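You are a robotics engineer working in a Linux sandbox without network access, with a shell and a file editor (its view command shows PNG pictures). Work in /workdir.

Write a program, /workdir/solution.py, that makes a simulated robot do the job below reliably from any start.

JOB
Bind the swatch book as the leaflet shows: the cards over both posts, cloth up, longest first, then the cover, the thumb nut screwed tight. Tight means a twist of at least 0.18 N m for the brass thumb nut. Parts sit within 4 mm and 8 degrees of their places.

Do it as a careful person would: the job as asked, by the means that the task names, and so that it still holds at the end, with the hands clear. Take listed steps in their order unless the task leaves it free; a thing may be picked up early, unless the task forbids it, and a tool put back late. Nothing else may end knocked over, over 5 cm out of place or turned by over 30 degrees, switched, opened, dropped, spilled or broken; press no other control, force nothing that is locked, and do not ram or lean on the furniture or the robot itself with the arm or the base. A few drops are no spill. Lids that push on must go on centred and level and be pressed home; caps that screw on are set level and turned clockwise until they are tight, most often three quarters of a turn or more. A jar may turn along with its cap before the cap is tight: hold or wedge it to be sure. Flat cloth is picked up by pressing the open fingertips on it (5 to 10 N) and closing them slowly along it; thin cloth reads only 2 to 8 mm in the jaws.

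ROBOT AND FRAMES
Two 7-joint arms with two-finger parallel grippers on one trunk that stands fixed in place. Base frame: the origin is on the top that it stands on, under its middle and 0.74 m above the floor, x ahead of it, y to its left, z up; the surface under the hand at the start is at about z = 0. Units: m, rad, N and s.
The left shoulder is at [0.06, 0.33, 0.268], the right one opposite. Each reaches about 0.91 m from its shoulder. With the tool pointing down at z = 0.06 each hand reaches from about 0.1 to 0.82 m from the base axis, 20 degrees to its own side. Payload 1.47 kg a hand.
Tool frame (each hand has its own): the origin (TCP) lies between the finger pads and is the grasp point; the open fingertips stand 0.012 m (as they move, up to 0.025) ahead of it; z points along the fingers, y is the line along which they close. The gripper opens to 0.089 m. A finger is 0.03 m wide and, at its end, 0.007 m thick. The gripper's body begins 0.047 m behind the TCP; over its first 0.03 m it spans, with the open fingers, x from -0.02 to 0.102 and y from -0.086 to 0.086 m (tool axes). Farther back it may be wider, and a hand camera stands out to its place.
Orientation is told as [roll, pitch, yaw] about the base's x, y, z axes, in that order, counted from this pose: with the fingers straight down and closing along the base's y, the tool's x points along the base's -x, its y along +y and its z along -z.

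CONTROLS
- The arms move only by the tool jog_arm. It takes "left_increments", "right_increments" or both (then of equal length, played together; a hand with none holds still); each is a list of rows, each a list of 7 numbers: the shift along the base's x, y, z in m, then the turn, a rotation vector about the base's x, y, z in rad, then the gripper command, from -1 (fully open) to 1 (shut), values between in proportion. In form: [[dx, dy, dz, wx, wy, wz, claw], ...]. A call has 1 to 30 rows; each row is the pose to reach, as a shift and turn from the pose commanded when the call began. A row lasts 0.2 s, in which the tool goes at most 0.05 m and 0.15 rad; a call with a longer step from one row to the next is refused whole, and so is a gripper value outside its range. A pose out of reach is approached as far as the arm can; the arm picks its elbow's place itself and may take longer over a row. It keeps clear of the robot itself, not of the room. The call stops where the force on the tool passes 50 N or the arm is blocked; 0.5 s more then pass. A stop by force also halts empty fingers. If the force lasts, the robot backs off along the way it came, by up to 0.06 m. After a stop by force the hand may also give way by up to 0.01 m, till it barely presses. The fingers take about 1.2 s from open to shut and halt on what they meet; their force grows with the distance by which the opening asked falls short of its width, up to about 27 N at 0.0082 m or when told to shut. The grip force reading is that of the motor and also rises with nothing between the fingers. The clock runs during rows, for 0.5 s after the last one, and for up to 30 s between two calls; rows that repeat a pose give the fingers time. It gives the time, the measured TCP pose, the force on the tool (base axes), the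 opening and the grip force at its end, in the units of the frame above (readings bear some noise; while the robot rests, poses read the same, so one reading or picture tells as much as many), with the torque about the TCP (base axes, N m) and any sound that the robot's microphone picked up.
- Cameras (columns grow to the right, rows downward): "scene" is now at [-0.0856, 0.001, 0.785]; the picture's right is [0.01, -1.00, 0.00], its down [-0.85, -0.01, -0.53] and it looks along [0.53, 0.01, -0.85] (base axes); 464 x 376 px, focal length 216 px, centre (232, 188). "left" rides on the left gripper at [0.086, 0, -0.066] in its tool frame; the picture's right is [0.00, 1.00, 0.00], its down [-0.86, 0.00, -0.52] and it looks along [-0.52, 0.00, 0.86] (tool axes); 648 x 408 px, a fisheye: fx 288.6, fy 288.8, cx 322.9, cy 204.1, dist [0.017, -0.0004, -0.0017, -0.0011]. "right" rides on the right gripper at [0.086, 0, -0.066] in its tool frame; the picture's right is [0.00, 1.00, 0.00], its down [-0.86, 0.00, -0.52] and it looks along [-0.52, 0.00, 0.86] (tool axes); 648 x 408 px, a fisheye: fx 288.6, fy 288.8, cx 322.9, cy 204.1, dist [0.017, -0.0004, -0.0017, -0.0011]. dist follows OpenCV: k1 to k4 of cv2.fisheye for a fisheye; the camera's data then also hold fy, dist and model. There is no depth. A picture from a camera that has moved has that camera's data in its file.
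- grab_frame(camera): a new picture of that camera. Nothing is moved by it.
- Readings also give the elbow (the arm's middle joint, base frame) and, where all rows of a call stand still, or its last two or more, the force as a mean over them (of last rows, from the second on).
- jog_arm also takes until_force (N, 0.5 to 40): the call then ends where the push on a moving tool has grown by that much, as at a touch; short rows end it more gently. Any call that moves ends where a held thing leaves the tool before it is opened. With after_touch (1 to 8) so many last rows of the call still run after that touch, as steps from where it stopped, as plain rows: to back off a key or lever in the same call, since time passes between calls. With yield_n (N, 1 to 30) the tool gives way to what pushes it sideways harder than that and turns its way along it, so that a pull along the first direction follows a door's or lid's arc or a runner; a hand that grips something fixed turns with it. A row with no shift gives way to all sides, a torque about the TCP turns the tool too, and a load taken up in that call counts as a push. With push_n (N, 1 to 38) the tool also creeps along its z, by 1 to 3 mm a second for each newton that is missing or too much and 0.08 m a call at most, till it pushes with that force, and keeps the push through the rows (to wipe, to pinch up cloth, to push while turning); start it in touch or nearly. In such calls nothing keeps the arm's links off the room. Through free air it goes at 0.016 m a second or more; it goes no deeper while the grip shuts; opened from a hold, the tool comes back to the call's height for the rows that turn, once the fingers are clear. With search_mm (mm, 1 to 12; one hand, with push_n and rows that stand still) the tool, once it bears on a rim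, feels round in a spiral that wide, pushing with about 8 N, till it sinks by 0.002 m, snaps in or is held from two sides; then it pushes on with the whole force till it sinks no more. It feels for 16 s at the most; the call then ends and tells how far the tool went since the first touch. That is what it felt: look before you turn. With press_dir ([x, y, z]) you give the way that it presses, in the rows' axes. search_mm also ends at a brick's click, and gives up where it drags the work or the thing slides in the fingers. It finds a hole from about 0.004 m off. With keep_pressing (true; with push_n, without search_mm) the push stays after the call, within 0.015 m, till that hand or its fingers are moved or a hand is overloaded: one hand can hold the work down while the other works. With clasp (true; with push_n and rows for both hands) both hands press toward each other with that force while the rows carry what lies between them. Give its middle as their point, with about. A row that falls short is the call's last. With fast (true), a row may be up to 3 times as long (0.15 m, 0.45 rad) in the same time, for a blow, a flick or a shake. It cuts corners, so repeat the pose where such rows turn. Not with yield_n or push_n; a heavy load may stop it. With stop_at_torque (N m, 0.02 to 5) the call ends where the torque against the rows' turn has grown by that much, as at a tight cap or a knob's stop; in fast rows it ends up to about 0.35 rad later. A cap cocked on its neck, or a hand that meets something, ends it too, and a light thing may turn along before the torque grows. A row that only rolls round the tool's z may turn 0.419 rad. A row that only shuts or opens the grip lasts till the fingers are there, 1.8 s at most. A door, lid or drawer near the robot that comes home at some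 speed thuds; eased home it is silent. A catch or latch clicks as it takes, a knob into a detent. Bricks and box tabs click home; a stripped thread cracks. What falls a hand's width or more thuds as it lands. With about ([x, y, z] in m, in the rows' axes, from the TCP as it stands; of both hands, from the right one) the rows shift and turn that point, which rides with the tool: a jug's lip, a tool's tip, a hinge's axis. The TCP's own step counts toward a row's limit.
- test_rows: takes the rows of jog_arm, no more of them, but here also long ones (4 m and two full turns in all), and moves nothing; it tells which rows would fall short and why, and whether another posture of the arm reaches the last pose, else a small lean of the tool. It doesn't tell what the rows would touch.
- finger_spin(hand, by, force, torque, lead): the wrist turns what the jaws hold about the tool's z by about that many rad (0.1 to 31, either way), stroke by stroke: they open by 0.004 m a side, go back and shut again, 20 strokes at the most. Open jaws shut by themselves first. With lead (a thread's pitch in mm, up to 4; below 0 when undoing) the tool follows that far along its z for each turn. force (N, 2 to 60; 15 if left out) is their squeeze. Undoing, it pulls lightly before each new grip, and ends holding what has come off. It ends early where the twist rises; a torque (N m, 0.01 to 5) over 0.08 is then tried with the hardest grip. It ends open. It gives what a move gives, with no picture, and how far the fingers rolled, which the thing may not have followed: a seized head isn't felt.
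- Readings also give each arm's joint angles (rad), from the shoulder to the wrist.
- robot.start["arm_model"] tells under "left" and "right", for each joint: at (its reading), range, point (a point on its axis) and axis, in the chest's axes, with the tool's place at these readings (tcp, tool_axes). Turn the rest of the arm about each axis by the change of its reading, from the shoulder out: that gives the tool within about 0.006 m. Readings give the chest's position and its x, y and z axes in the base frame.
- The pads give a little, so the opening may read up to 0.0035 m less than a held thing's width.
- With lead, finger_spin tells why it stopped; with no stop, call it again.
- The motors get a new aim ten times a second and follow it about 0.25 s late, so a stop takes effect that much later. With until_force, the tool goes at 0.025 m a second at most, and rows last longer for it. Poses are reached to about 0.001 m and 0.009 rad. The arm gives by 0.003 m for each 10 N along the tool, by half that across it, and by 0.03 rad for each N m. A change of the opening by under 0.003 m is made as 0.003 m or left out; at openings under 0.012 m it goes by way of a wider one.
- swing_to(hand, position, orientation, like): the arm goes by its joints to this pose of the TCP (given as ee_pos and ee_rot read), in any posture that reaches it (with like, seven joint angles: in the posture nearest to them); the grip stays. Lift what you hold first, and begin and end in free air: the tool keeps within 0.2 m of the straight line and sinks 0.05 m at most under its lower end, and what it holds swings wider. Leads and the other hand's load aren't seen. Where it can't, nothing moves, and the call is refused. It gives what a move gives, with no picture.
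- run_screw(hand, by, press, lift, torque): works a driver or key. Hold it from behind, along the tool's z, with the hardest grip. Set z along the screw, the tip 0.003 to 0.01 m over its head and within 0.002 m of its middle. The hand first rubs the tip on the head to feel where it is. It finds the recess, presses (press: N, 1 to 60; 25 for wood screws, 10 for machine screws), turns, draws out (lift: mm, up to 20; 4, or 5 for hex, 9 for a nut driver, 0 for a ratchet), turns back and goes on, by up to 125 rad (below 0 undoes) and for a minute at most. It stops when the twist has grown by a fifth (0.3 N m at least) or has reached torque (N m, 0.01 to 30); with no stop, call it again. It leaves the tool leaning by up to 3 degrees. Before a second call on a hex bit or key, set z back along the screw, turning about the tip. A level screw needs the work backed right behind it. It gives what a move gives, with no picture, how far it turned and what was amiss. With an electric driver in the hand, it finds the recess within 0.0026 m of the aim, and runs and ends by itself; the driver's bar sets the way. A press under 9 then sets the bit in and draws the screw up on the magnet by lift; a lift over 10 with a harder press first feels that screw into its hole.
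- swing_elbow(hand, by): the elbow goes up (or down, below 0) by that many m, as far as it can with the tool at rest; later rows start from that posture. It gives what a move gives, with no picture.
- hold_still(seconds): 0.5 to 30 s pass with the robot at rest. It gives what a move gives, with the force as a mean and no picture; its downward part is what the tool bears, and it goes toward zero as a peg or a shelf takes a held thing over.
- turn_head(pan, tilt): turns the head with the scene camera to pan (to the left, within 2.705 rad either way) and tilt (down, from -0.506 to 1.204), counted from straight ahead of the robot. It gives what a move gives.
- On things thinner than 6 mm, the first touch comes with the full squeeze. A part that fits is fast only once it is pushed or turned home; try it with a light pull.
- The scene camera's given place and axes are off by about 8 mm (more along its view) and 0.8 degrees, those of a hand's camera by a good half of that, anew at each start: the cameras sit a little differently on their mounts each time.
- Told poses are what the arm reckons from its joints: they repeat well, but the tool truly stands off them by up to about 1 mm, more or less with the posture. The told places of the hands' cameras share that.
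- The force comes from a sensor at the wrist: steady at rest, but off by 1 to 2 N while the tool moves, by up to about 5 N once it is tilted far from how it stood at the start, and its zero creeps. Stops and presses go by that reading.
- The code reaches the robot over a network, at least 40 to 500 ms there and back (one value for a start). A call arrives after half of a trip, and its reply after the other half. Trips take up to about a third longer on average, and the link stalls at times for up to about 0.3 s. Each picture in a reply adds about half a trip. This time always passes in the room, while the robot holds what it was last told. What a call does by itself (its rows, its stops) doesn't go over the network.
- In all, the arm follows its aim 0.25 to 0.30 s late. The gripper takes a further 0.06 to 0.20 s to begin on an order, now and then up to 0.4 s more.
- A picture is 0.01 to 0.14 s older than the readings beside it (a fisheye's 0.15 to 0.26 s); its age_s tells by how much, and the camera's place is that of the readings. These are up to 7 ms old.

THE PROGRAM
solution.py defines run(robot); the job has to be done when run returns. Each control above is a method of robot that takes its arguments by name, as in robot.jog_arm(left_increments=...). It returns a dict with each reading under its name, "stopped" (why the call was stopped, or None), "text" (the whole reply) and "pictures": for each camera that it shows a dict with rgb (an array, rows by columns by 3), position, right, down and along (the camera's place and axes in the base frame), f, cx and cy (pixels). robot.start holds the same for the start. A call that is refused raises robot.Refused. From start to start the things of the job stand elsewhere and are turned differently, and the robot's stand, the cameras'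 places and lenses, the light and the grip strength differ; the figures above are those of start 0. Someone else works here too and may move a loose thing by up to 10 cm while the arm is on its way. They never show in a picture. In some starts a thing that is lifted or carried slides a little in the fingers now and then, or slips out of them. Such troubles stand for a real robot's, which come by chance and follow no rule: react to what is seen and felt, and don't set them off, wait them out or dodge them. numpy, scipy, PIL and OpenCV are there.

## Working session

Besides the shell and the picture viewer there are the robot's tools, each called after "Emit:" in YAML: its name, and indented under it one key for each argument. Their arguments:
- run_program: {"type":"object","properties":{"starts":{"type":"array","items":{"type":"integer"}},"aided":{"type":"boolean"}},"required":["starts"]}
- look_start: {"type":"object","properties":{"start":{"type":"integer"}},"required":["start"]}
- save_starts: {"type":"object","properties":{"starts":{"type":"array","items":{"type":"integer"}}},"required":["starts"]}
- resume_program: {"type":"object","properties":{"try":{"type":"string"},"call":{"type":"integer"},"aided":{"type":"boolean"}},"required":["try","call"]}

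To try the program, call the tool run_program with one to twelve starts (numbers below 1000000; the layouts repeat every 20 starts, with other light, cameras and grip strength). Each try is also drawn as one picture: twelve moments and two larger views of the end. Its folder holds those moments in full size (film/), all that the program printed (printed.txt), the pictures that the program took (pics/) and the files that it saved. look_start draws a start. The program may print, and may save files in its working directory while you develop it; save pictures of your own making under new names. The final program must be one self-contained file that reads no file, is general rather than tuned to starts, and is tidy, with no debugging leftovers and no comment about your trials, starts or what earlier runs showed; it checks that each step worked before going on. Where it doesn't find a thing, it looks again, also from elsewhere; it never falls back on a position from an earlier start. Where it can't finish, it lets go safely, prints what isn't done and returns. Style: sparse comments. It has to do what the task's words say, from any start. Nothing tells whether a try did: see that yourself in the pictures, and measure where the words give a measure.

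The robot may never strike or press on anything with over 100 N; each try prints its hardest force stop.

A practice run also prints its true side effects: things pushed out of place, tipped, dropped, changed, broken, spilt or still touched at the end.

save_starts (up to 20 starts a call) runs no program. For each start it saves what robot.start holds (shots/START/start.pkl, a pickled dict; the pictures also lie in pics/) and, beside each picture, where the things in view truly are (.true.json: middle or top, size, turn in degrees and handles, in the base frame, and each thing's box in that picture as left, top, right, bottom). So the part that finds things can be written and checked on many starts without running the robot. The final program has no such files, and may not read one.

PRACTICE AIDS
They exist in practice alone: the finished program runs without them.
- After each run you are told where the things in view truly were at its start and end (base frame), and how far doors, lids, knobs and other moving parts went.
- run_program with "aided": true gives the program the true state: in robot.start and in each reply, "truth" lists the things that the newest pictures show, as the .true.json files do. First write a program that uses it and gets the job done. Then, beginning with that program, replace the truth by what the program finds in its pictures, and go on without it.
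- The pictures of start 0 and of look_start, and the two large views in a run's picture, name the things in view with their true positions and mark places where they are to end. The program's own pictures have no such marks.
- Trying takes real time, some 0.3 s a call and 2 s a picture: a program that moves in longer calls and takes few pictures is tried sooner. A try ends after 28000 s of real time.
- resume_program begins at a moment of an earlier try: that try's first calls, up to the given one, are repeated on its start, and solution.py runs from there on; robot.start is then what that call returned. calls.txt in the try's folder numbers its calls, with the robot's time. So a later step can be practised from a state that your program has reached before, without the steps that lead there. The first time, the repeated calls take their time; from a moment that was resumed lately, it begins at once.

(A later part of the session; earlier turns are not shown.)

Emit:
run_program:
  starts: [1,9,3,5]
  aided: true

```text
start 1: the program ran to its end; ended at 696 s after 349 calls; force stops 1, the hardest at 56 N; side effects: none; picture: runs/029_start1/film.png
truly, at the start (base frame, m): green swatch card middle [0.332, 0.085, 0.038], turned -90.0 degrees; orange swatch card middle [0.434, -0.19, 0.038], turned -90.0 degrees; cream swatch card middle [0.439, 0.255, 0.038], turned -90.0 degrees; blue swatch card middle [0.315, 0.17, 0.038], turned -90.0 degrees; yellow swatch card middle [0.45, -0.105, 0.038], turned -90.0 degrees; purple swatch card middle [0.455, 0.17, 0.038], turned -90.0 degrees; teal swatch card middle [0.299, -0.105, 0.038], turned -90.0 degrees; red swatch card middle [0.293, 0.255, 0.038], turned -90.0 degrees; pink swatch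 card middle [0.472, 0.085, 0.038], turned -90.0 degrees; black book cover middle [0.282, -0.19, 0.04], turned -90.0 degrees; brass thumb nut middle [0.36, -0.275, 0.035], turned -90.0 degrees; swatch book back middle [0.38, -0.01, 0.061], turned -90.0 degrees; swatch work board middle [0.38, -0.01, 0.018], turned -90.0 degrees; swatch book leaflet middle [0.643, -0.017, 0.133], turned -92.0 degrees; teal t-shirt middle [0.527, 0.504, 0.036], its own corners (two of the hem, then the upper outer ends) [[0.519, 0.522, 0.025], [0.513, 0.502, 0.005], [0.588, 0.485, 0.005], [0.423, 0.48, 0.012]], the middle of its top edge [0.524, 0.442, 0.005], 19% lying open; sample basket middle [0.52, 0.5, 0.03], turned -90.0 degrees
truly, at the end (base frame, m): green swatch card middle [0.332, 0.085, 0.038], turned -90.0 degrees; orange swatch card middle [0.436, -0.19, 0.038], turned -91.0 degrees; cream swatch card middle [0.439, 0.255, 0.038], turned -90.0 degrees; blue swatch card middle [0.315, 0.17, 0.038], turned -90.0 degrees; yellow swatch card middle [0.45, -0.105, 0.038], turned -90.0 degrees; purple swatch card middle [0.455, 0.17, 0.038], turned -90.0 degrees; teal swatch card middle [0.299, -0.105, 0.038], turned -90.0 degrees; red swatch card middle [0.293, 0.255, 0.038], turned -90.0 degrees; pink swatch card middle [0.472, 0.085, 0.038], turned -90.0 degrees; black book cover middle [0.281, -0.19, 0.04], turned -93.0 degrees; brass thumb nut middle [0.335, -0.262, 0.035], turned -106.0 degrees; teal t-shirt middle [0.527, 0.504, 0.036], its own corners (two of the hem, then the upper outer ends) [[0.519, 0.522, 0.025], [0.513, 0.502, 0.005], [0.588, 0.485, 0.005], [0.423, 0.48, 0.012]], the middle of its top edge [0.524, 0.442, 0.005], 19% lying open; sample basket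 middle [0.52, 0.5, 0.03], turned -90.0 degrees; checked neckerchief middle [0.542, -0.518, 0.021], its own corners [[0.514, -0.556, 0.001], [0.441, -0.469, 0.004], [0.515, -0.456, 0.025], [0.67, -0.607, 0.001]], 26% lying open; swatch book back middle [0.38, -0.01, 0.061], turned -90.0 degrees; swatch work board middle [0.38, -0.01, 0.018], turned -90.0 degrees
READY 125.5 48 [  0.69  -0.1  -12.63]|[ 0.01 -0.21  0.  ]
DROP (-0.12, -0.26, 0.035, -1.57, 1.5) True [ 320.3 -283.1   63.3]|[ 66.38  66.33 -71.28] 50
   lies [([0.323, -0.265, 0.041], [0.028, 0.028, 0.015])]
READY 210.8 85 [  0.62  -0.06 -12.61]|[-0.25 -0.12  0.  ]
DROP (-0.12, -0.2, 0.05, -1.0, 1.2) True [ 326.  -219.9   81.2]|[ 34.48  62.74 -50.16] 87
   lies [([0.348, -0.183, 0.041], [0.028, 0.028, 0.015])]
READY 576.1 280 [  0.01  -0.18 -12.35]|[ 0.06  0.1  -0.  ]
DROP (0.078, 0.0, 0.06, 0, 0.3) True [521.2 -10.   98.9]|[-0.15 16.85 -0.09] 282
   lies [([0.537, -0.011, 0.014], [0.028, 0.028, 0.015])]
READY 684.4 342 [ -0.12  -0.1  -12.75]|[ 0.05 -0.46 -0.  ]

start 9: the program ran to its end; ended at 331 s after 173 calls; force stops 1, the hardest at 50 N; side effects: none; picture: runs/029_start9/film.png
truly, at the start (base frame, m): green swatch card middle [0.332, 0.085, 0.038], turned -90.0 degrees; orange swatch card middle [0.434, -0.19, 0.038], turned -90.0 degrees; cream swatch card middle [0.439, 0.255, 0.038], turned -90.0 degrees; blue swatch card middle [0.315, 0.17, 0.038], turned -90.0 degrees; yellow swatch card middle [0.45, -0.105, 0.038], turned -90.0 degrees; purple swatch card middle [0.455, 0.17, 0.038], turned -90.0 degrees; teal swatch card middle [0.299, -0.105, 0.038], turned -90.0 degrees; red swatch card middle [0.293, 0.255, 0.038], turned -90.0 degrees; pink swatch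 card middle [0.472, 0.085, 0.038], turned -90.0 degrees; black book cover middle [0.282, -0.19, 0.04], turned -90.0 degrees; brass thumb nut middle [0.36, -0.275, 0.035], turned -90.0 degrees; swatch book back middle [0.38, -0.01, 0.061], turned -90.0 degrees; swatch work board middle [0.38, -0.01, 0.018], turned -90.0 degrees; swatch book leaflet middle [0.641, -0.009, 0.133], turned -89.0 degrees
truly, at the end (base frame, m): green swatch card middle [0.332, 0.085, 0.038], turned -90.0 degrees; orange swatch card middle [0.434, -0.19, 0.038], turned -90.0 degrees; cream swatch card middle [0.439, 0.255, 0.038], turned -90.0 degrees; blue swatch card middle [0.315, 0.17, 0.038], turned -90.0 degrees; yellow swatch card middle [0.45, -0.105, 0.038], turned -90.0 degrees; purple swatch card middle [0.455, 0.17, 0.038], turned -90.0 degrees; teal swatch card middle [0.299, -0.105, 0.038], turned -90.0 degrees; red swatch card middle [0.293, 0.255, 0.038], turned -90.0 degrees; pink swatch card middle [0.472, 0.085, 0.038], turned -90.0 degrees; black book cover middle [0.282, -0.19, 0.04], turned -90.0 degrees; brass thumb nut middle [0.334, -0.262, 0.035], turned 5.0 degrees; teal t-shirt middle [0.527, 0.504, 0.036], its own corners (two of the hem, then the upper outer ends) [[0.519, 0.522, 0.025], [0.513, 0.502, 0.005], [0.588, 0.485, 0.005], [0.423, 0.48, 0.012]], the middle of its top edge [0.524, 0.442, 0.005], 19% lying open; sample basket middle [0.52, 0.5, 0.03], turned -90.0 degrees; checked neckerchief middle [0.542, -0.518, 0.021], its own corners [[0.514, -0.556, 0.001], [0.441, -0.469, 0.004], [0.515, -0.456, 0.025], [0.67, -0.607, 0.001]], 26% lying open; swatch book back middle [0.38, -0.01, 0.061], turned -90.0 degrees; swatch work board middle [0.38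, -0.01, 0.018], turned -90.0 degrees
READY 111.9 43 [  0.41  -0.45 -12.86]|[ 0.19 -0.31 -0.  ]
DROP (-0.1, -0.25, 0.035, -1.2, 1.5) True [ 344.8 -273.1   63.3]|[ 51.22  74.72 -54.82] 45
   lies [([0.326, -0.261, 0.041], [0.028, 0.028, 0.015])]
READY 182.1 78 [ -0.11  -0.22 -12.01]|[-0.17 -0.19  0.  ]
DROP (-0.16, -0.048, 0.035, 0, 0.0) True [280.1 -58.9  74. ]|[ 0.11 -0.11  0.  ] 80
   lies [([0.279, -0.059, 0.035], [0.028, 0.028, 0.015])]
READY 231.1 114 [  0.11  -0.37 -12.73]|[ 0.08 -0.38  0.  ]
DROP (-0.12, -0.22, 0.12, -1.57, 1.0) True [ 319.9 -241.9  153.6]|[ 44.73  45.   -81.6 ] 116
   lies [([0.32, -0.252, 0.035], [0.028, 0.028, 0.015])]
READY 320.2 166 [  0.46  -0.32 -12.5 ]|[-0.2  -0.17 -0.  ]

start 3: the program ran to its end; ended at 270 s after 126 calls; force stops 0; side effects: swatch nut on the floor; picture: runs/029_start3/film.png
truly, at the start (base frame, m): green swatch card middle [0.332, 0.085, 0.038], turned -90.0 degrees; orange swatch card middle [0.434, -0.19, 0.038], turned -90.0 degrees; cream swatch card middle [0.439, 0.255, 0.038], turned -90.0 degrees; blue swatch card middle [0.315, 0.17, 0.038], turned -90.0 degrees; yellow swatch card middle [0.45, -0.105, 0.038], turned -90.0 degrees; purple swatch card middle [0.455, 0.17, 0.038], turned -90.0 degrees; teal swatch card middle [0.299, -0.105, 0.038], turned -90.0 degrees; red swatch card middle [0.293, 0.255, 0.038], turned -90.0 degrees; pink swatch card middle [0.472, 0.085, 0.038], turned -90.0 degrees; black book cover middle [0.282, -0.19, 0.04], turned -90.0 degrees; brass thumb nut middle [0.36, -0.275, 0.035], turned -90.0 degrees; swatch book back middle [0.38, -0.01, 0.061], turned -90.0 degrees; swatch work board middle [0.38, -0.01, 0.018], turned -90.0 degrees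; swatch book leaflet middle [0.639, -0.035, 0.133], turned -93.0 degrees; checked neckerchief middle [0.542, -0.518, 0.021], its own corners [[0.514, -0.556, 0.001], [0.441, -0.469, 0.004], [0.515, -0.456, 0.025], [0.67, -0.607, 0.001]], 26% lying open
truly, at the end (base frame, m): green swatch card middle [0.331, 0.092, 0.038], turned -97.0 degrees; orange swatch card middle [0.434, -0.19, 0.038], turned -90.0 degrees; cream swatch card middle [0.439, 0.255, 0.038], turned -90.0 degrees; blue swatch card middle [0.315, 0.17, 0.038], turned -90.0 degrees; yellow swatch card middle [0.45, -0.105, 0.038], turned -90.0 degrees; purple swatch card middle [0.455, 0.17, 0.038], turned -90.0 degrees; teal swatch card middle [0.299, -0.105, 0.038], turned -90.0 degrees; red swatch card middle [0.293, 0.255, 0.038], turned -90.0 degrees; pink swatch card middle [0.472, 0.085, 0.038], turned -90.0 degrees; black book cover middle [0.282, -0.19, 0.04], turned -90.0 degrees; teal t-shirt middle [0.527, 0.504, 0.036], its own corners (two of the hem, then the upper outer ends) [[0.519, 0.522, 0.025], [0.513, 0.502, 0.005], [0.588, 0.485, 0.005], [0.423, 0.48, 0.012]], the middle of its top edge [0.524, 0.442, 0.005], 19% lying open; sample basket middle [0.52, 0.5, 0.03], turned -90.0 degrees; checked neckerchief middle [0.542, -0.518, 0.021], its own corners [[0.514, -0.556, 0.001], [0.441, -0.469, 0.004], [0.515, -0.456, 0.025], [0.67, -0.607, 0.001]], 26% lying open; swatch book back middle [0.38, -0.01, 0.061], turned -90.0 degrees; swatch work board middle [0.38, -0.01, 0.018], turned -90.0 degrees
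READY 116.9 43 [  0.36  -0.37 -12.63]|[-0.09 -0.27  0.  ]
DROP (-0.14, -0.25, 0.035, -2.0, 1.5) False [ 295.2 -272.2   62.9]|[ 83.9   53.45 -89.04] 45
   lies [([0.324, -0.305, 0.035], [0.028, 0.028, 0.015])]
Stopped: the thumb nut was not found. Not done: the 151 mm card, the 140 mm card, the 131 mm card, the 118 mm card, the 106 mm card, the 96 mm card, the 85 mm card, the 74 mm card, the 66 mm card, the cover, the thumb nut.

start 5: the program ran to its end; ended at 610 s after 244 calls; force stops 0; side effects: none; picture: runs/029_start5/film.png
truly, at the start (base frame, m): green swatch card middle [0.332, 0.085, 0.038], turned -90.0 degrees; orange swatch card middle [0.434, -0.19, 0.038], turned -90.0 degrees; cream swatch card middle [0.439, 0.255, 0.038], turned -90.0 degrees; blue swatch card middle [0.315, 0.17, 0.038], turned -90.0 degrees; yellow swatch card middle [0.45, -0.105, 0.038], turned -90.0 degrees; purple swatch card middle [0.455, 0.17, 0.038], turned -90.0 degrees; teal swatch card middle [0.299, -0.105, 0.038], turned -90.0 degrees; red swatch card middle [0.293, 0.255, 0.038], turned -90.0 degrees; pink swatch card middle [0.472, 0.085, 0.038], turned -90.0 degrees; black book cover middle [0.282, -0.19, 0.04], turned -90.0 degrees; brass thumb nut middle [0.36, -0.275, 0.035], turned -90.0 degrees; swatch book back middle [0.38, -0.01, 0.061], turned -90.0 degrees; swatch work board middle [0.38, -0.01, 0.018], turned -90.0 degrees; swatch book leaflet middle [0.639, -0.005, 0.133], turned -88.0 degrees; checked neckerchief middle [0.542, -0.518, 0.021], its own corners [[0.514, -0.556, 0.001], [0.441, -0.469, 0.004], [0.515, -0.456, 0.025], [0.67, -0.607, 0.001]], 26% lying open
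truly, at the end (base frame, m): green swatch card middle [0.332, 0.085, 0.038], turned -90.0 degrees; orange swatch card middle [0.434, -0.19, 0.038], turned -90.0 degrees; cream swatch card middle [0.439, 0.255, 0.038], turned -90.0 degrees; blue swatch card middle [0.315, 0.17, 0.038], turned -90.0 degrees; yellow swatch card middle [0.45, -0.105, 0.038], turned -90.0 degrees; purple swatch card middle [0.455, 0.17, 0.038], turned -90.0 degrees; teal swatch card middle [0.299, -0.105, 0.038], turned -90.0 degrees; red swatch card middle [0.293, 0.255, 0.038], turned -90.0 degrees; pink swatch card middle [0.472, 0.085, 0.038], turned -90.0 degrees; black book cover middle [0.28, -0.187, 0.04], turned -85.0 degrees; brass thumb nut middle [0.309, -0.332, 0.014], turned -179.0 degrees; teal t-shirt middle [0.527, 0.504, 0.036], its own corners (two of the hem, then the upper outer ends) [[0.519, 0.522, 0.025], [0.513, 0.502, 0.005], [0.588, 0.485, 0.005], [0.423, 0.48, 0.012]], the middle of its top edge [0.524, 0.442, 0.005], 19% lying open; sample basket middle [0.52, 0.5, 0.03], turned -90.0 degrees; checked neckerchief middle [0.542, -0.518, 0.021], its own corners [[0.514, -0.556, 0.001], [0.441, -0.469, 0.004], [0.515, -0.456, 0.025], [0.67, -0.607, 0.001]], 26% lying open; swatch book back middle [0.38, -0.01, 0.061], turned -90.0 degrees; swatch work board middle [0.38, -0.01, 0.018], turned -90.0 degrees
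READY 134.0 43 [  0.87   0.39 -13.25]|[ 0.09 -0.26  0.  ]
DROP (-0.12, -0.24, 0.04, -1.57, 1.55) True [ 319.8 -262.4   68.1]|[ 68.38  68.6  -69.77] 45
   lies [([0.318, -0.225, 0.035], [0.028, 0.028, 0.015])]
READY 176.4 62 [  0.44   0.42 -12.88]|[ 0.11 -0.1   0.  ]
DROP (-0.13, -0.315, 0.03, 0, 0.0) True [ 309.5 -325.    69.9]|[-0.11  0.11  0.  ] 64
   lies [([0.309, -0.332, 0.014], [0.028, 0.028, 0.015])]
Stopped: the thumb nut would not go on. Not done: the 150 mm card, the 139 mm card, the 131 mm card, the 117 mm card, the 106 mm card, the 95 mm card, the 84 mm card, the 74 mm card, the 66 mm card, the cover, the thumb nut.
```

```bash
cd /workdir; sed -n '/DROP/,$p' runs/029_start1/log.txt | grep -v ' pic ' | grep -v 'search_views\|look_at_book\|park' | cut -c1-215 | head -130
```

```text
!!!! DROP (-0.12, -0.26, 0.035, -1.57, 1.5)
51 136.5 _exp<run<run r [ 320.3 -283.1   63.2] rot[-0.023, 1.501, -1.595] F[1.4, 0.1, 1.6] T[-0.23, 0.01, 0.21] op39.6 [] 
52 137.9 _exp<run<run r [ 319.4 -282.   163.6] rot[-0.029, 1.499, -1.602] F[1.4, 0.2, 1.9] T[-0.29, 0.01, 0.22] op39.6 [] 
53 139.6 _exp<run<run r [ 319.5 -282.1  163.4] rot[-0.026, 1.499, -1.597] F[1.4, 0.1, 1.8] T[-0.26, 0.01, 0.21] op0.0 [] 
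54 141.3 let_go<check_hold<_exp r [ 319.5 -282.1  163.4] rot[-0.026, 1.499, -1.599] F[1.5, 0.0, 1.8] T[-0.27, 0.01, 0.22] op46.0 [] 
54 ## check_hold -> False None (best 0.00 of 0)
56 145.8 travel<approach<pick r [ 320.6 -270.9  139.7] rot[0.002, 0.0, -0.004] F[0.4, -0.1, 0.2] T[0.0, 0.05, 0.0] op46.0 [] 
57 ## spot -> False the thumb nut face 1 [ 320.33 -270.42   62.73]|[0. 0. 0.] (best 0.43 of 44)
57 ## fit_askew 1 views [ 324.28 -266.75   40.02] axis [-0.05 -1.   -0.01] sup 1.00
57 ## fit_askew 1 views [ 512.33 -512.98   28.39] axis [-0.7  -0.29 -0.66] sup 0.00
57 ## fit_askew 1 views [ 398.38 -466.22   78.19] axis [-0.49  0.3  -0.82] sup 0.00
57 ## pick -> False  (best 1.00 of 200)
58 151.0 travel<pick_askew<lay_flat r [ 323.7 -317.   160. ] rot[0.0, 0.0, -0.002] F[0.5, -0.3, 0.0] T[0.03, 0.07, -0.01] op88.4 [] 
60 153.0 travel<pick_askew<lay_flat r [ 323.8 -216.7  160.1] rot[0.002, 0.0, -0.002] F[0.3, -0.1, 0.1] T[0.02, 0.05, 0.0] op88.4 [] 
61 ## fit_askew 2 views [ 323.94 -267.28   39.23] axis [-0.05 -1.    0.01] sup 0.91
62 158.3 travel<pick_askew<lay_flat r [ 324.2 -242.8  149. ] rot[-0.003, 0.002, -2.384] F[0.4, -0.1, 0.3] T[0.0, 0.06, -0.01] op43.6 [] 
63 162.9 travel<pick_askew<lay_flat r [ 323.8 -267.3  138.5] rot[-0.003, 0.0, 1.517] F[0.4, 0.0, 0.2] T[0.0, 0.05, 0.0] op43.6 [] 
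64 165.8 pick_askew<lay_flat<add r [ 323.5 -267.6   86.1] rot[-0.003, 0.0, 1.517] F[0.5, -0.1, 0.5] T[0.0, 0.07, 0.0] op43.6 ['until_force'] 
65 168.1 pick_askew<lay_flat<add r [ 323.7 -267.3   56.8] rot[-0.003, 0.0, 1.517] F[0.3, -0.1, 0.3] T[-0.01, 0.02, -0.01] op43.6 ['until_force'] 
66 169.8 grip<pick_askew<lay_flat r [ 323.4 -267.4   56.5] rot[-0.003, 0.0, 1.517] F[-0.2, 0.0, 0.7] T[-0.01, 0.0, 0.0] op27.3 [] 
66 ## pick_askew -> True  (best 0.91 of 30)
67 171.5 rise<lay_flat<add r [ 322.9 -267.5  139.9] rot[0.002, 0.0, 1.515] F[0.5, -0.1, -0.5] T[0.0, 0.08, 0.01] op27.3 [] 
68 176.0 travel<lay_flat<add r [ 331.  -265.4  142.6] rot[-0.3, 0.449, 2.728] F[0.6, -0.4, 0.2] T[0.01, 0.14, 0.04] op27.3 [] 
69 181.6 travel<lay_flat<add r [ 348.5 -261.4  148.9] rot[0.005, 0.799, 0.009] F[0.2, 0.3, -1.0] T[-0.04, 0.07, 0.03] op27.3 [] 
70 183.3 lay_flat<add<_exp r [ 347.8 -261.9   66.8] rot[0.006, 0.796, 0.0] F[0.8, 0.4, -0.8] T[-0.05, 0.1, 0.05] op27.3 [] 
71 184.9 lay_flat<add<_exp r [ 348.2 -261.4   55.4] rot[0.006, 0.796, 0.0] F[0.6, 0.4, 0.5] T[-0.04, 0.07, 0.03] op27.3 ['until_force'] stopped in row 5 (right hand): the force on the tool changed by as muc / stoppe
72 186.4 let_go<lay_flat<add r [ 348.2 -261.4   55.4] rot[0.006, 0.796, 0.002] F[0.3, 0.3, -0.4] T[-0.03, 0.06, 0.04] op46.4 [] 
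73 187.8 rise<lay_flat<add r [ 348.2 -262.3  139.8] rot[0.005, 0.793, 0.0] F[0.3, 0.5, -0.4] T[-0.06, 0.06, 0.04] op46.4 [] 
73 ## lay_flat -> None  (best 0.91 of 30)
74 191.7 travel<approach<pick r [ 344.2 -261.7  140.3] rot[0.0, 0.0, 2.094] F[0.3, -0.1, 0.2] T[-0.01, 0.05, 0.0] op46.4 [] 
75 195.4 travel<approach<pick r [ 340.3 -261.9  140. ] rot[0.0, -0.004, -2.089] F[0.5, 0.1, 0.1] T[-0.02, 0.07, -0.01] op46.4 [] 
76 199.5 travel<approach<pick r [ 336.1 -262.3  139.5] rot[0.004, -0.004, -0.003] F[0.1, 0.1, 0.0] T[-0.03, 0.02, 0.0] op46.4 [] 
77 ## spot -> True the thumb nut face 1 [ 346.55 -260.77   42.  ]|[0. 0. 0.] (best 0.93 of 14)
77 ## spot -> False the 139 mm card face 1 [ 488.45 -189.9    38.89]|[ 0.   -0.   -0.06] (best 1.00 of 8)
77 ## spot -> True the cover face 1 [ 292.5  -189.86   42.77]|[-0.   -0.   -0.01] (best 1.00 of 2)
78 202.9 approach<pick<add r [ 345.7 -261.6   86.9] rot[0.004, -0.004, -0.003] F[0.4, -0.1, 0.2] T[0.0, 0.04, 0.0] op46.4 [] 
79 ## spot -> True the thumb nut face 1 [ 347.29 -260.72   40.49]|[ 0.  0. -0.] (best 0.99 of 5)
80 204.6 pick<add<_exp r [ 347.  -260.9   74.8] rot[0.002, -0.002, -0.003] F[0.1, 0.0, 0.4] T[-0.02, 0.01, 0.0] op46.4 ['until_force'] 
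81 206.5 pick<add<_exp r [ 346.8 -261.2   53.2] rot[0.002, -0.002, -0.003] F[0.4, -0.1, 0.2] T[-0.01, 0.05, 0.0] op46.4 ['until_force'] 
82 208.4 grip<pick<add r [ 346.7 -261.    53.3] rot[0.003, -0.004, 0.003] F[0.3, 0.2, 0.7] T[-0.03, 0.08, 0.0] op26.8 [] 
83 ## check_hold -> True [  0.33  -0.1  -12.33]|[-0.23  0.04  0.  ] (best 0.95 of 1)
83 ## pick -> True  (best 0.95 of 1)
84 210.8 rise<lift<add r [ 346.9 -260.7  140. ] rot[0.003, -0.004, 0.003] F[0.6, -0.3, -0.5] T[0.04, 0.09, -0.01] op26.8 [] 
85 ## check_hold -> True [  0.62  -0.06 -12.61]|[-0.25 -0.12  0.  ] (best 0.94 of 1)
86 214.6 travel<_exp<run r [ 326.  -220.2  182.3] rot[0.002, 1.203, -1.002] F[1.2, -0.1, 0.2] T[-0.11, 0.0, 0.13] op26.8 [] 
87 219.5 _exp<run<run r [ 326.  -219.9   81.2] rot[0.002, 1.203, -1.002] F[1.2, 0.2, 0.3] T[-0.12, -0.01, 0.18] op26.8 ['until_force'] 
!!!! DROP (-0.12, -0.2, 0.05, -1.0, 1.2)
88 221.2 _exp<run<run r [ 326.1 -219.9   81.8] rot[0.0, 1.203, -1.003] F[1.4, 0.2, 0.8] T[-0.11, 0.01, 0.19] op40.5 [] 
89 222.5 _exp<run<run r [ 325.9 -220.1  182. ] rot[0.002, 1.197, -1.003] F[1.5, 0.5, 0.8] T[-0.13, 0.02, 0.22] op40.5 [] 
90 224.4 _exp<run<run r [ 325.9 -220.   181.6] rot[0.0, 1.201, -1.004] F[1.5, 0.4, 0.9] T[-0.13, 0.01, 0.21] op0.0 [] 
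91 226.3 let_go<check_hold<_exp r [ 325.9 -220.   181.6] rot[0.0, 1.201, -1.004] F[1.2, 0.6, 0.9] T[-0.14, -0.01, 0.19] op46.0 [] 
91 ## check_hold -> False None (best 0.00 of 0)
93 229.9 travel<approach<pick r [ 320.2 -210.5  148. ] rot[0.004, -0.002, 0.0] F[0.1, -0.1, 0.2] T[0.0, 0.03, -0.01] op46.0 [] 
94 ## spot -> False the thumb nut face 1 [ 320.49 -210.1    77.8 ]|[0. 0. 0.] (best 0.54 of 25)
94 ## fit_askew 1 views [ 508.83 -516.94   29.05] axis [-0.74 -0.25 -0.63] sup 0.00
94 ## fit_askew 1 views [420.37 -85.31  28.96] axis [ 0.14 -0.98 -0.15] sup 0.00
94 ## fit_askew 1 views [ 356.87 -180.64   38.28] axis [-0.68  0.73 -0.03] sup 0.00
96 ## spot -> False the thumb nut face 1 [ 320.49 -210.1    77.8 ]|[0. 0. 0.] (best 0.56 of 24)
96 ## fit_askew 1 views [ 500.08 -510.93   34.44] axis [-0.08 -0.69  0.72] sup 0.00
96 ## fit_askew 1 views [ 456.51 -537.67   32.6 ] axis [ 0.38 -0.63  0.67] sup 0.00
98 ## spot -> False the thumb nut face 1 [ 320.49 -210.1    77.8 ]|[0. 0. 0.] (best 0.64 of 25)
98 ## fit_askew 1 views [ 368.69 -180.77   24.98] axis [-0.68  0.73 -0.11] sup 0.00
100 ## spot -> False the thumb nut face 1 [ 320.49 -210.1    77.8 ]|[0. 0. 0.] (best 0.62 of 26)
102 ## spot -> False the thumb nut face 1 [ 320.49 -210.1    77.8 ]|[0. 0. 0.] (best 0.39 of 14)
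102 ## fit_askew 1 views [ 500.08 -503.79   24.78] axis [0.84 0.17 0.52] sup 0.00
102 ## fit_askew 1 views [ 429.57 -453.73   79.5 ] axis [ 0.81 -0.01  0.59] sup 0.00
102 ## fit_askew 1 views [ 452.53 -534.74   35.32] axis [ 0.61 -0.33  0.72] sup 0.00
105 ## spot -> False the thumb nut face 1 [ 320.49 -210.1    77.8 ]|[0. 0. 0.] (best 0.00 of 4)
107 ## spot -> False the thumb nut face 1 [ 320.49 -210.1    77.8 ]|[0. 0. 0.] (best 0.00 of 4)
109 ## spot -> False the thumb nut face 1 [ 320.49 -210.1    77.8 ]|[0. 0. 0.] (best 0.65 of 25)
109 ## fit_askew 1 views [783.92 180.51  30.74] axis [-0.22  0.98 -0.04] sup 0.66
109 ## fit_askew 1 views [ 351.24 -187.98   36.38] axis [ 0.6  -0.8  -0.02] sup 0.88
109 ## search -> None  (best 0.88 of 129)
109 ## pick -> False  (best 0.88 of 129)
111 267.2 travel<pick_askew<lay_flat r [ 350.7 -238.7  156. ] rot[-0.002, -0.005, 0.0] F[0.4, 0.0, 0.3] T[-0.01, 0.06, 0.0] op88.9 [] 
113 269.2 travel<pick_askew<lay_flat r [ 350.8 -138.5  156.1] rot[-0.002, -0.005, 0.0] F[0.3, 0.1, 0.4] T[-0.03, 0.04, 0.0] op88.9 [] 
114 ## fit_askew 2 views [ 350.14 -185.8    40.51] axis [ 0.18 -0.65  0.73] sup 0.57
114 ## pick_askew -> False  (best 0.57 of 30)
114 ## lay_flat -> None  (best 0.57 of 30)
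115 271.5 travel<approach<pick r [ 350.2 -188.5  139.7] rot[-0.002, -0.003, -0.002] F[0.3, 0.0, 0.4] T[-0.01, 0.05, -0.01] op46.4 [] 
116 ## spot -> False the thumb nut face 1 [ 351.24 -187.98   36.38]|[0. 0. 0.] (best 0.51 of 25)
116 ## fit_askew 1 views [ 389.52 -112.65   67.73] axis [-0.23 -0.53  0.82] sup 0.65
118 ## spot -> False the thumb nut face 1 [ 351.24 -187.98   36.38]|[0. 0. 0.] (best 0.61 of 34)
118 ## fit_askew 1 views [ 463.89 -456.86   78.38] axis [-0.06 -0.51  0.86] sup 0.00
120 ## spot -> False the thumb nut face 1 [ 351.24 -187.98   36.38]|[0. 0. 0.] (best 0.63 of 24)
120 ## fit_askew 1 views [ 382.73 -117.4    72.59] axis [-0.62  0.4   0.68] sup 0.00
120 ## fit_askew 1 views [ 398.45 -457.89   90.58] axis [0.22 0.97 0.08] sup 0.00
120 ## fit_askew 1 views [ 389.22 -184.46   -6.45] axis [0.07 0.11 0.99] sup 0.00
122 ## spot -> False the thumb nut face 1 [ 351.24 -187.98   36.38]|[0. 0. 0.] (best 0.58 of 54)
122 ## fit_askew 1 views [ 452.38 -381.22   79.53] axis [ 0.64  0.57 -0.52] sup 0.00
124 ## spot -> False the thumb nut face 1 [ 351.24 -187.98   36.38]|[0. 0. 0.] (best 0.54 of 24)
124 ## fit_askew 1 views [ 461.36 -455.81   89.5 ] axis [-0.14 -0.66  0.74] sup 0.00
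124 ## fit_askew 1 views [ 434.55 -443.87   86.49] axis [0.98 0.17 0.11] sup 0.00
124 ## fit_askew 1 views [ 449.7  -532.13   38.47] axis [ 0.65 -0.32  0.69] sup 0.00
127 ## spot -> False the thumb nut face 1 [ 351.24 -187.98   36.38]|[0. 0. 0.] (best 0.00 of 4)
129 ## spot -> False the thumb nut face 1 [ 351.24 -187.98   36.38]|[0. 0. 0.] (best 0.57 of 4)
131 ## spot -> False the thumb nut face 1 [ 351.24 -187.98   36.38]|[0. 0. 0.] (best 0.61 of 4)
131 ## fit_askew 1 views [713.57 170.85  72.89] axis [0.22 0.71 0.67] sup 0.00
131 ## fit_askew 1 views [ 351.43 -189.64   34.55] axis [ 0.6  -0.8  -0.03] sup 0.89
131 ## search -> None  (best 0.89 of 108)
131 ## pick -> False  (best 0.89 of 108)
133 310.0 travel<pick_askew<lay_flat r [ 351.1 -240.1  154.3] rot[0.0, -0.005, -0.002] F[0.5, -0.1, 0.3] T[0.02, 0.07, -0.01] op88.4 [] 
135 312.0 travel<pick_askew<lay_flat r [ 351.1 -140.   154.5] rot[0.0, -0.005, -0.002] F[0.2, 0.0, 0.5] T[-0.01, 0.04, -0.01] op88.4 [] 
136 ## fit_askew 2 views [ 354.77 -188.75   30.5 ] axis [ 0.41 -0.53 -0.74] sup 0.48
136 ## pick_askew -> False  (best 0.48 of 30)
136 ## lay_flat -> None  (best 0.48 of 30)
137 314.6 travel<approach<pick r [ 350.7 -190.2  140. ] rot[-0.002, -0.007, -0.002] F[0.4, -0.1, 0.3] T[0.0, 0.08, 0.0] op46.0 [] 
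138 ## spot -> False the thumb nut face 1 [ 351.43 -189.64   34.55]|[0. 0. 0.] (best 0.52 of 34)
138 ## fit_askew 1 views [ 379.85 -113.15   74.55] axis [0.12 0.62 0.78] sup 0.00
138 ## fit_askew 1 views [ 660.23 -143.75   26.32] axis [ 0.85  0.35 -0.39] sup 0.00
138 ## fit_askew 1 views [ 387.51 -112.86   66.86] axis [ 1.   -0.03 -0.03] sup 0.54
138 ## fit_askew 1 views [ 353.84 -181.68   42.41] axis [ 0.69 -0.72  0.04] sup 0.00
140 ## spot -> False the thumb nut face 1 [ 351.43 -189.64   34.55]|[0. 0. 0.] (best 0.61 of 24)
140 ## fit_askew 1 views [ 496.48 -501.63   34.63] axis [ 0.83 -0.04  0.55] sup 0.00
142 ## spot -> False the thumb nut face 1 [ 351.43 -189.64   34.55]|[0. 0. 0.] (best 0.56 of 24)
142 ## fit_askew 1 views [ 447.15 -528.18   32.48] axis [ 0.69  0.71 -0.15] sup 0.00
142 ## fit_askew 1 views [ 356.88 -182.41   38.83] axis [ 0.66 -0.74  0.12] sup 0.00
144 ## spot -> False the thumb nut face 1 [ 351.43 -189.64   34.55]|[0. 0. 0.] (best 0.56 of 24)
144 ## fit_askew 1 views [ 484.72 -434.45   35.54] axis [ 0.61  0.64 -0.46] sup 0.00
146 ## spot -> False the thumb nut face 1 [ 351.43 -189.64   34.55]|[0. 0. 0.] (best 0.48 of 24)
146 ## fit_askew 1 views [ 462.82 -458.02   87.82] axis [-0.14 -0.66  0.74] sup 0.00
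146 ## fit_askew 1 views [ 440.72 -457.26   69.92] axis [ 0.84 -0.05  0.55] sup 0.00
146 ## fit_askew 1 views [ 449.36 -532.36   38.75] axis [ 0.64 -0.33  0.69] sup 0.00
149 ## spot -> False the thumb nut face 1 [ 351.43 -189.64   34.55]|[0. 0. 0.] (best 0.00 of 4)
151 ## spot -> False the thumb nut face 1 [ 351.43 -189.64   34.55]|[0. 0. 0.] (best 0.57 of 4)
153 ## spot -> False the thumb nut face 1 [ 351.43 -189.64   34.55]|[0. 0. 0.] (best 0.59 of 4)
153 ## fit_askew 1 views [772.88 174.88  35.97] axis [-0.02 -0.65  0.76] sup 0.60
153 ## fit_askew 1 views [ 351.42 -190.03   33.98] axis [ 0.6  -0.8  -0.03] sup 0.89
153 ## search -> None  (best 0.89 of 108)
153 ## pick -> False  (best 0.89 of 108)
```

```bash
cd /workdir && sed -n '/DROP/,$p' runs/029_start3/log.txt | grep -v ' pic ' | grep -v 'look_at_book' | cut -c1-235 | head -75
```

```text
!!!! DROP (-0.14, -0.25, 0.035, -2.0, 1.5)
46 127.8 _exp<run<run r [ 295.3 -272.1   63. ] rot[-0.046, 1.504, -2.048] F[0.1, 0.0, 0.3] T[-0.06, -0.05, -0.06] op40.0 [] ]
47 129.1 _exp<run<run r [ 294.7 -271.4  162.8] rot[-0.047, 1.497, -2.047] F[0.1, 0.0, -0.3] T[0.02, -0.07, -0.05] op40.0 [] ]
48 130.8 _exp<run<run r [ 295.  -272.   162.9] rot[-0.052, 1.503, -2.052] F[0.0, 0.0, 0.1] T[-0.04, -0.05, -0.07] op0.0 [] ]
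49 132.7 let_go<check_hold<_exp r [ 294.9 -272.   162.8] rot[-0.05, 1.503, -2.053] F[0.1, -0.2, 0.1] T[-0.04, -0.05, -0.05] op46.4 [] ]
49 ## check_hold -> False None (best 0.00 of 0)
51 137.5 travel<approach<pick r [ 299.6 -260.5  139.7] rot[0.003, -0.002, -0.002] F[-0.1, 0.0, 0.1] T[0.02, -0.02, 0.0] op46.4 [] ]
52 ## spot -> False the thumb nut face 1 [ 300.04 -260.83   62.4 ]|[0. 0. 0.] (best 0.47 of 26)
52 ## fit_askew 1 views [ 324.24 -305.88   32.49] axis [ 0.01 -0.   -1.  ] sup 0.96
52 ## pick -> False  (best 0.96 of 78)
53 140.6 travel<pick_askew<lay_flat r [ 324.3 -356.8  152. ] rot[-0.003, -0.003, -0.002] F[-0.1, 0.1, -0.2] T[0.0, 0.0, 0.0] op88.9 [] ]
55 142.5 travel<pick_askew<lay_flat r [ 324.1 -255.6  152.2] rot[-0.003, -0.003, 0.0] F[0.1, -0.2, 0.0] T[0.04, 0.02, -0.01] op88.9 [] ]
56 ## fit_askew 2 views [ 324.52 -305.64   31.49] axis [-0.01  0.02 -1.  ] sup 0.96
57 144.7 travel<pick_askew<lay_flat r [ 324.9 -306.3  130.8] rot[-0.002, 0.0, -0.112] F[0.2, -0.1, 0.2] T[0.02, 0.04, 0.0] op44.3 [] ]
58 147.5 pick_askew<lay_flat<add r [ 324.7 -306.2   77.9] rot[-0.002, 0.0, -0.112] F[-0.3, 0.0, 0.2] T[0.01, -0.04, 0.0] op44.3 ['until_force'] ]
59 149.6 pick_askew<lay_flat<add r [ 324.2 -305.7   53.4] rot[-0.002, 0.0, -0.112] F[0.1, -0.1, 0.0] T[0.03, 0.02, 0.0] op44.3 ['until_force'] ]
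60 151.5 grip<pick_askew<lay_flat r [ 324.3 -305.7   53.6] rot[-0.002, 0.0, -0.112] F[0.2, 0.3, 0.3] T[0.0, 0.02, 0.0] op27.7 [] ]
60 ## pick_askew -> True  (best 0.96 of 30)
61 153.2 rise<lay_flat<add r [ 324.5 -305.7  140.3] rot[-0.002, -0.002, -0.112] F[0.1, -0.2, -0.5] T[0.04, 0.0, 0.0] op27.7 [] ]
62 154.8 travel<lay_flat<add r [ 336.1 -262.9  158.5] rot[-0.002, -0.002, 0.002] F[-0.2, -0.3, -0.6] T[0.04, -0.03, 0.0] op27.7 [] ]
63 156.5 lay_flat<add<_exp r [ 336.1 -262.2   77.1] rot[-0.002, -0.004, 0.002] F[-0.2, -0.2, -0.3] T[0.04, -0.02, 0.01] op27.7 [] ]
64 158.8 lay_flat<add<_exp r [ 336.  -262.5   53.4] rot[-0.002, -0.002, 0.002] F[0.3, 0.2, 0.2] T[-0.02, 0.04, 0.0] op27.7 ['until_force'] stopped in row 6 (right hand): the force on the tool changed by as muc] / stopped in row 6 (righ
65 160.3 let_go<lay_flat<add r [ 336.  -262.5   53.3] rot[-0.002, -0.002, 0.002] F[0.0, -0.1, 0.3] T[0.02, 0.01, 0.0] op46.1 [] ]
66 161.6 rise<lay_flat<add r [ 335.8 -262.9  139.8] rot[-0.002, -0.005, 0.002] F[-0.1, 0.1, -0.1] T[-0.01, -0.02, 0.0] op46.1 [] ]
66 ## lay_flat -> None  (best 0.96 of 30)
67 162.9 travel<approach<pick r [ 335.9 -262.9  139.8] rot[-0.001, -0.002, 0.002] F[-0.2, 0.2, 0.1] T[-0.02, -0.02, 0.0] op46.1 [] ]
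68 ## spot -> True the thumb nut face -1 [ 335.77 -263.04   42.  ]|[0. 0. 0.] (best 1.00 of 14)
69 165.2 approach<pick<add r [ 335.5 -263.5   86.6] rot[-0.001, -0.002, 0.002] F[0.1, -0.3, 0.1] T[0.05, 0.02, 0.0] op46.1 [] ]
70 ## spot -> True the thumb nut face -1 [ 336.9  -262.88   39.83]|[ 0.  0. -0.] (best 1.00 of 4)
71 166.8 pick<add<_exp r [ 336.8 -263.1   74.1] rot[-0.003, 0.0, 0.002] F[-0.1, 0.0, -0.1] T[0.01, -0.01, 0.0] op46.1 ['until_force'] ]
72 168.5 pick<add<_exp r [ 336.4 -263.1   55. ] rot[-0.003, 0.0, 0.002] F[-0.1, -0.1, -0.3] T[0.03, 0.0, 0.01] op46.1 ['until_force'] ]
73 170.4 grip<pick<add r [ 336.4 -263.1   55.1] rot[-0.001, -0.002, 0.002] F[-0.2, -0.1, 0.1] T[0.03, -0.02, 0.01] op27.7 [] ]
74 ## check_hold -> True [  0.27  -0.34 -14.91]|[ 0.04 -0.22 -0.  ] (best 0.94 of 1)
74 ## pick -> True  (best 0.94 of 1)
75 172.7 rise<lift<add r [ 336.9 -263.4  140.2] rot[-0.001, -0.002, 0.002] F[-0.2, 0.0, -0.7] T[0.02, -0.03, 0.0] op27.7 [] ]
76 ## check_hold -> True [  0.44  -0.36 -15.14]|[ 0.02  0.14 -0.  ] (best 0.96 of 1)
77 175.3 travel<turn_over<add r [ 460.3 -210.1  300.3] rot[-0.001, -0.002, 0.002] F[-0.3, -0.2, -0.8] T[0.04, -0.03, -0.01] op27.7 [] ]
78 178.8 turn_over<add<_exp r [459.9 -30.9 300.3] rot[1.569, -0.002, -0.002] F[0.0, 0.2, -0.7] T[-0.03, -0.06, -0.06] op27.7 [] ]
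79 181.1 travel<turn_over<add l [460.7 189.3 300.1] rot[0.0, -0.004, 0.0] F[0.0, 0.0, 0.2] T[0.01, 0.0, -0.01] op88.9 [] ]
80 184.5 turn_over<add<_exp l [460.1  89.3 299.6] rot[-1.571, 0.002, 0.002] F[2.4, 1.1, 0.7] T[0.09, -0.16, -0.46] op88.9 [] ]
81 ## check_hold -> True [  0.63  -0.4  -15.36]|[ 0.06  0.33 -0.  ] (best 0.98 of 1)
82 186.3 turn_over<add<_exp l [460.7  49.9 300.5] rot[-1.571, 0.0, 0.007] F[2.3, 1.2, 0.7] T[0.08, -0.16, -0.45] op45.7 [] ]
83 188.6 turn_over<add<_exp l [461.   19.5 300.7] rot[-1.571, 0.0, 0.007] F[2.4, 0.7, 0.8] T[0.11, -0.15, -0.46] op45.7 ['until_force'] ]
84 190.5 grip<turn_over<add l [460.8  19.7 300. ] rot[-1.569, 0.0, 0.007] F[2.5, 1.6, 0.7] T[0.2, -0.15, -0.47] op27.7 [] ]
85 192.1 let_go<turn_over<add r [459.9 -30.6 300.2] rot[1.571, -0.004, -0.002] F[0.5, 0.0, -0.4] T[0.02, -0.06, 0.01] op46.1 [] ]
86 193.4 turn_over<add<_exp r [ 459.7 -110.6  300.1] rot[1.571, -0.004, -0.003] F[0.0, 0.1, 0.1] T[-0.04, -0.05, -0.08] op46.1 [] ]
87 196.9 travel<park<turn_over r [ 350.3 -390.7  240.4] rot[-0.004, 0.0, 0.0] F[-0.1, 0.1, 0.0] T[0.0, -0.01, 0.01] op88.9 [] ]
88 200.1 turn_over<add<_exp l [459.8  89.9 299.8] rot[0.003, -0.001, 0.002] F[0.1, -0.2, -0.3] T[0.04, 0.01, -0.01] op27.4 [] ]
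88 ## turn_over ->   (best 0.98 of 1)
89 ## check_hold -> True [ -0.39   0.21 -23.73]|[-0.09 -0.13 -0.  ] (best 0.99 of 31)
90 203.4 travel<put_back<add l [423.9 -15.2 300.5] rot[0.003, -0.001, 0.004] F[0.3, -0.1, 0.2] T[0.03, 0.04, -0.01] op0.0 [] stopped in row 4 (left hand): the held thing left the tool; the comman] / heard: thud / stopped in row 4 (left
91 205.0 let_go<put_back<add l [423.3 -15.7 300.3] rot[0.001, -0.001, 0.002] F[0.0, -0.2, -0.1] T[0.03, 0.0, -0.01] op40.0 [] ] / heard: thud, thud
91 ## put_back -> None  (best 0.00 of 0)
95 ## measure_posts -> True left [439.65 -10.01  37.  ]|[-0.   -0.    0.26] sup 0.80 (best 0.80 of 1)
96 211.7 travel<approach<pick l [423.3 -15.  347.1] rot[0.005, 0.0, 0.0] F[0.2, -0.1, -0.1] T[0.02, 0.04, -0.01] op46.4 [] ]
97 ## spot -> False the thumb nut face 1 [423.53 -14.92 276.77]|[ 0.08 -0.19  0.23] (best 0.35 of 4)
98 214.6 travel<search_views<search l [413.2 -15.6 240.1] rot[0.003, -0.002, -0.002] F[0.1, 0.1, 0.1] T[0.0, 0.02, -0.01] op88.6 [] ]
99 ## spot -> False the thumb nut face 1 [423.53 -14.92 276.77]|[ 0.08 -0.19  0.23] (best 0.75 of 44)
100 218.5 travel<search_views<search l [323.7 -14.9 240. ] rot[0.003, -0.002, -0.002] F[0.2, -0.1, -0.1] T[0.03, 0.03, -0.01] op88.6 [] ]
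101 ## spot -> False the thumb nut face 1 [423.53 -14.92 276.77]|[ 0.08 -0.19  0.23] (best 0.64 of 24)
102 222.1 travel<search_views<search l [463.5  65.3 240.1] rot[0.003, -0.002, -0.002] F[-0.1, 0.1, 0.2] T[-0.01, -0.02, -0.01] op88.6 [] ]
103 ## spot -> False the thumb nut face 1 [423.53 -14.92 276.77]|[ 0.08 -0.19  0.23] (best 0.65 of 26)
103 ## fit_askew 1 views [716.82 151.58  53.84] axis [-0.45 -0.46  0.77] sup 0.62
104 227.0 travel<park<use l [350.4 369.4 239.8] rot[0.002, -0.002, -0.002] F[0.1, 0.1, 0.0] T[0.0, 0.02, -0.01] op88.6 [] ]
105 229.7 travel<search_views<search r [463.6 -95.  240.6] rot[-0.004, 0.0, 0.0] F[0.0, -0.1, -0.2] T[0.02, 0.01, 0.0] op88.9 [] ]
106 ## spot -> False the thumb nut face 1 [423.53 -14.92 276.77]|[ 0.08 -0.19  0.23] (best 0.21 of 6)
106 ## fit_askew 1 views [ 465.48 -368.13   85.84] axis [-0.64 -0.58  0.5 ] sup 0.00
107 234.1 travel<park<use r [ 349.9 -390.7  240.4] rot[-0.004, 0.0, 0.0] F[-0.1, -0.2, -0.1] T[0.04, -0.01, 0.01] op88.9 [] ]
108 235.9 travel<search_views<search l [420.4 289.1 240.4] rot[0.003, -0.002, -0.002] F[0.1, -0.2, 0.1] T[0.05, 0.02, -0.01] op88.6 [] ]
109 ## spot -> False the thumb nut face 1 [423.53 -14.92 276.77]|[ 0.08 -0.19  0.23] (best 0.00 of 4)
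110 238.9 travel<search_views<search l [280.7 290.1 239.6] rot[0.003, -0.002, -0.002] F[0.1, -0.1, 0.1] T[0.02, 0.01, -0.01] op88.6 [] ]
111 ## spot -> False the thumb nut face 1 [423.53 -14.92 276.77]|[ 0.08 -0.19  0.23] (best 0.00 of 4)
112 242.5 travel<search_views<search l [420.7  89.5 240.1] rot[0.003, -0.002, -0.002] F[-0.1, 0.0, 0.1] T[0.01, -0.02, -0.01] op88.6 [] ]
113 ## spot -> False the thumb nut face 1 [423.53 -14.92 276.77]|[ 0.08 -0.19  0.23] (best 0.79 of 44)
113 ## fit_askew 1 views [772.75 149.19  30.05] axis [-0.38  0.92  0.09] sup 0.65
```

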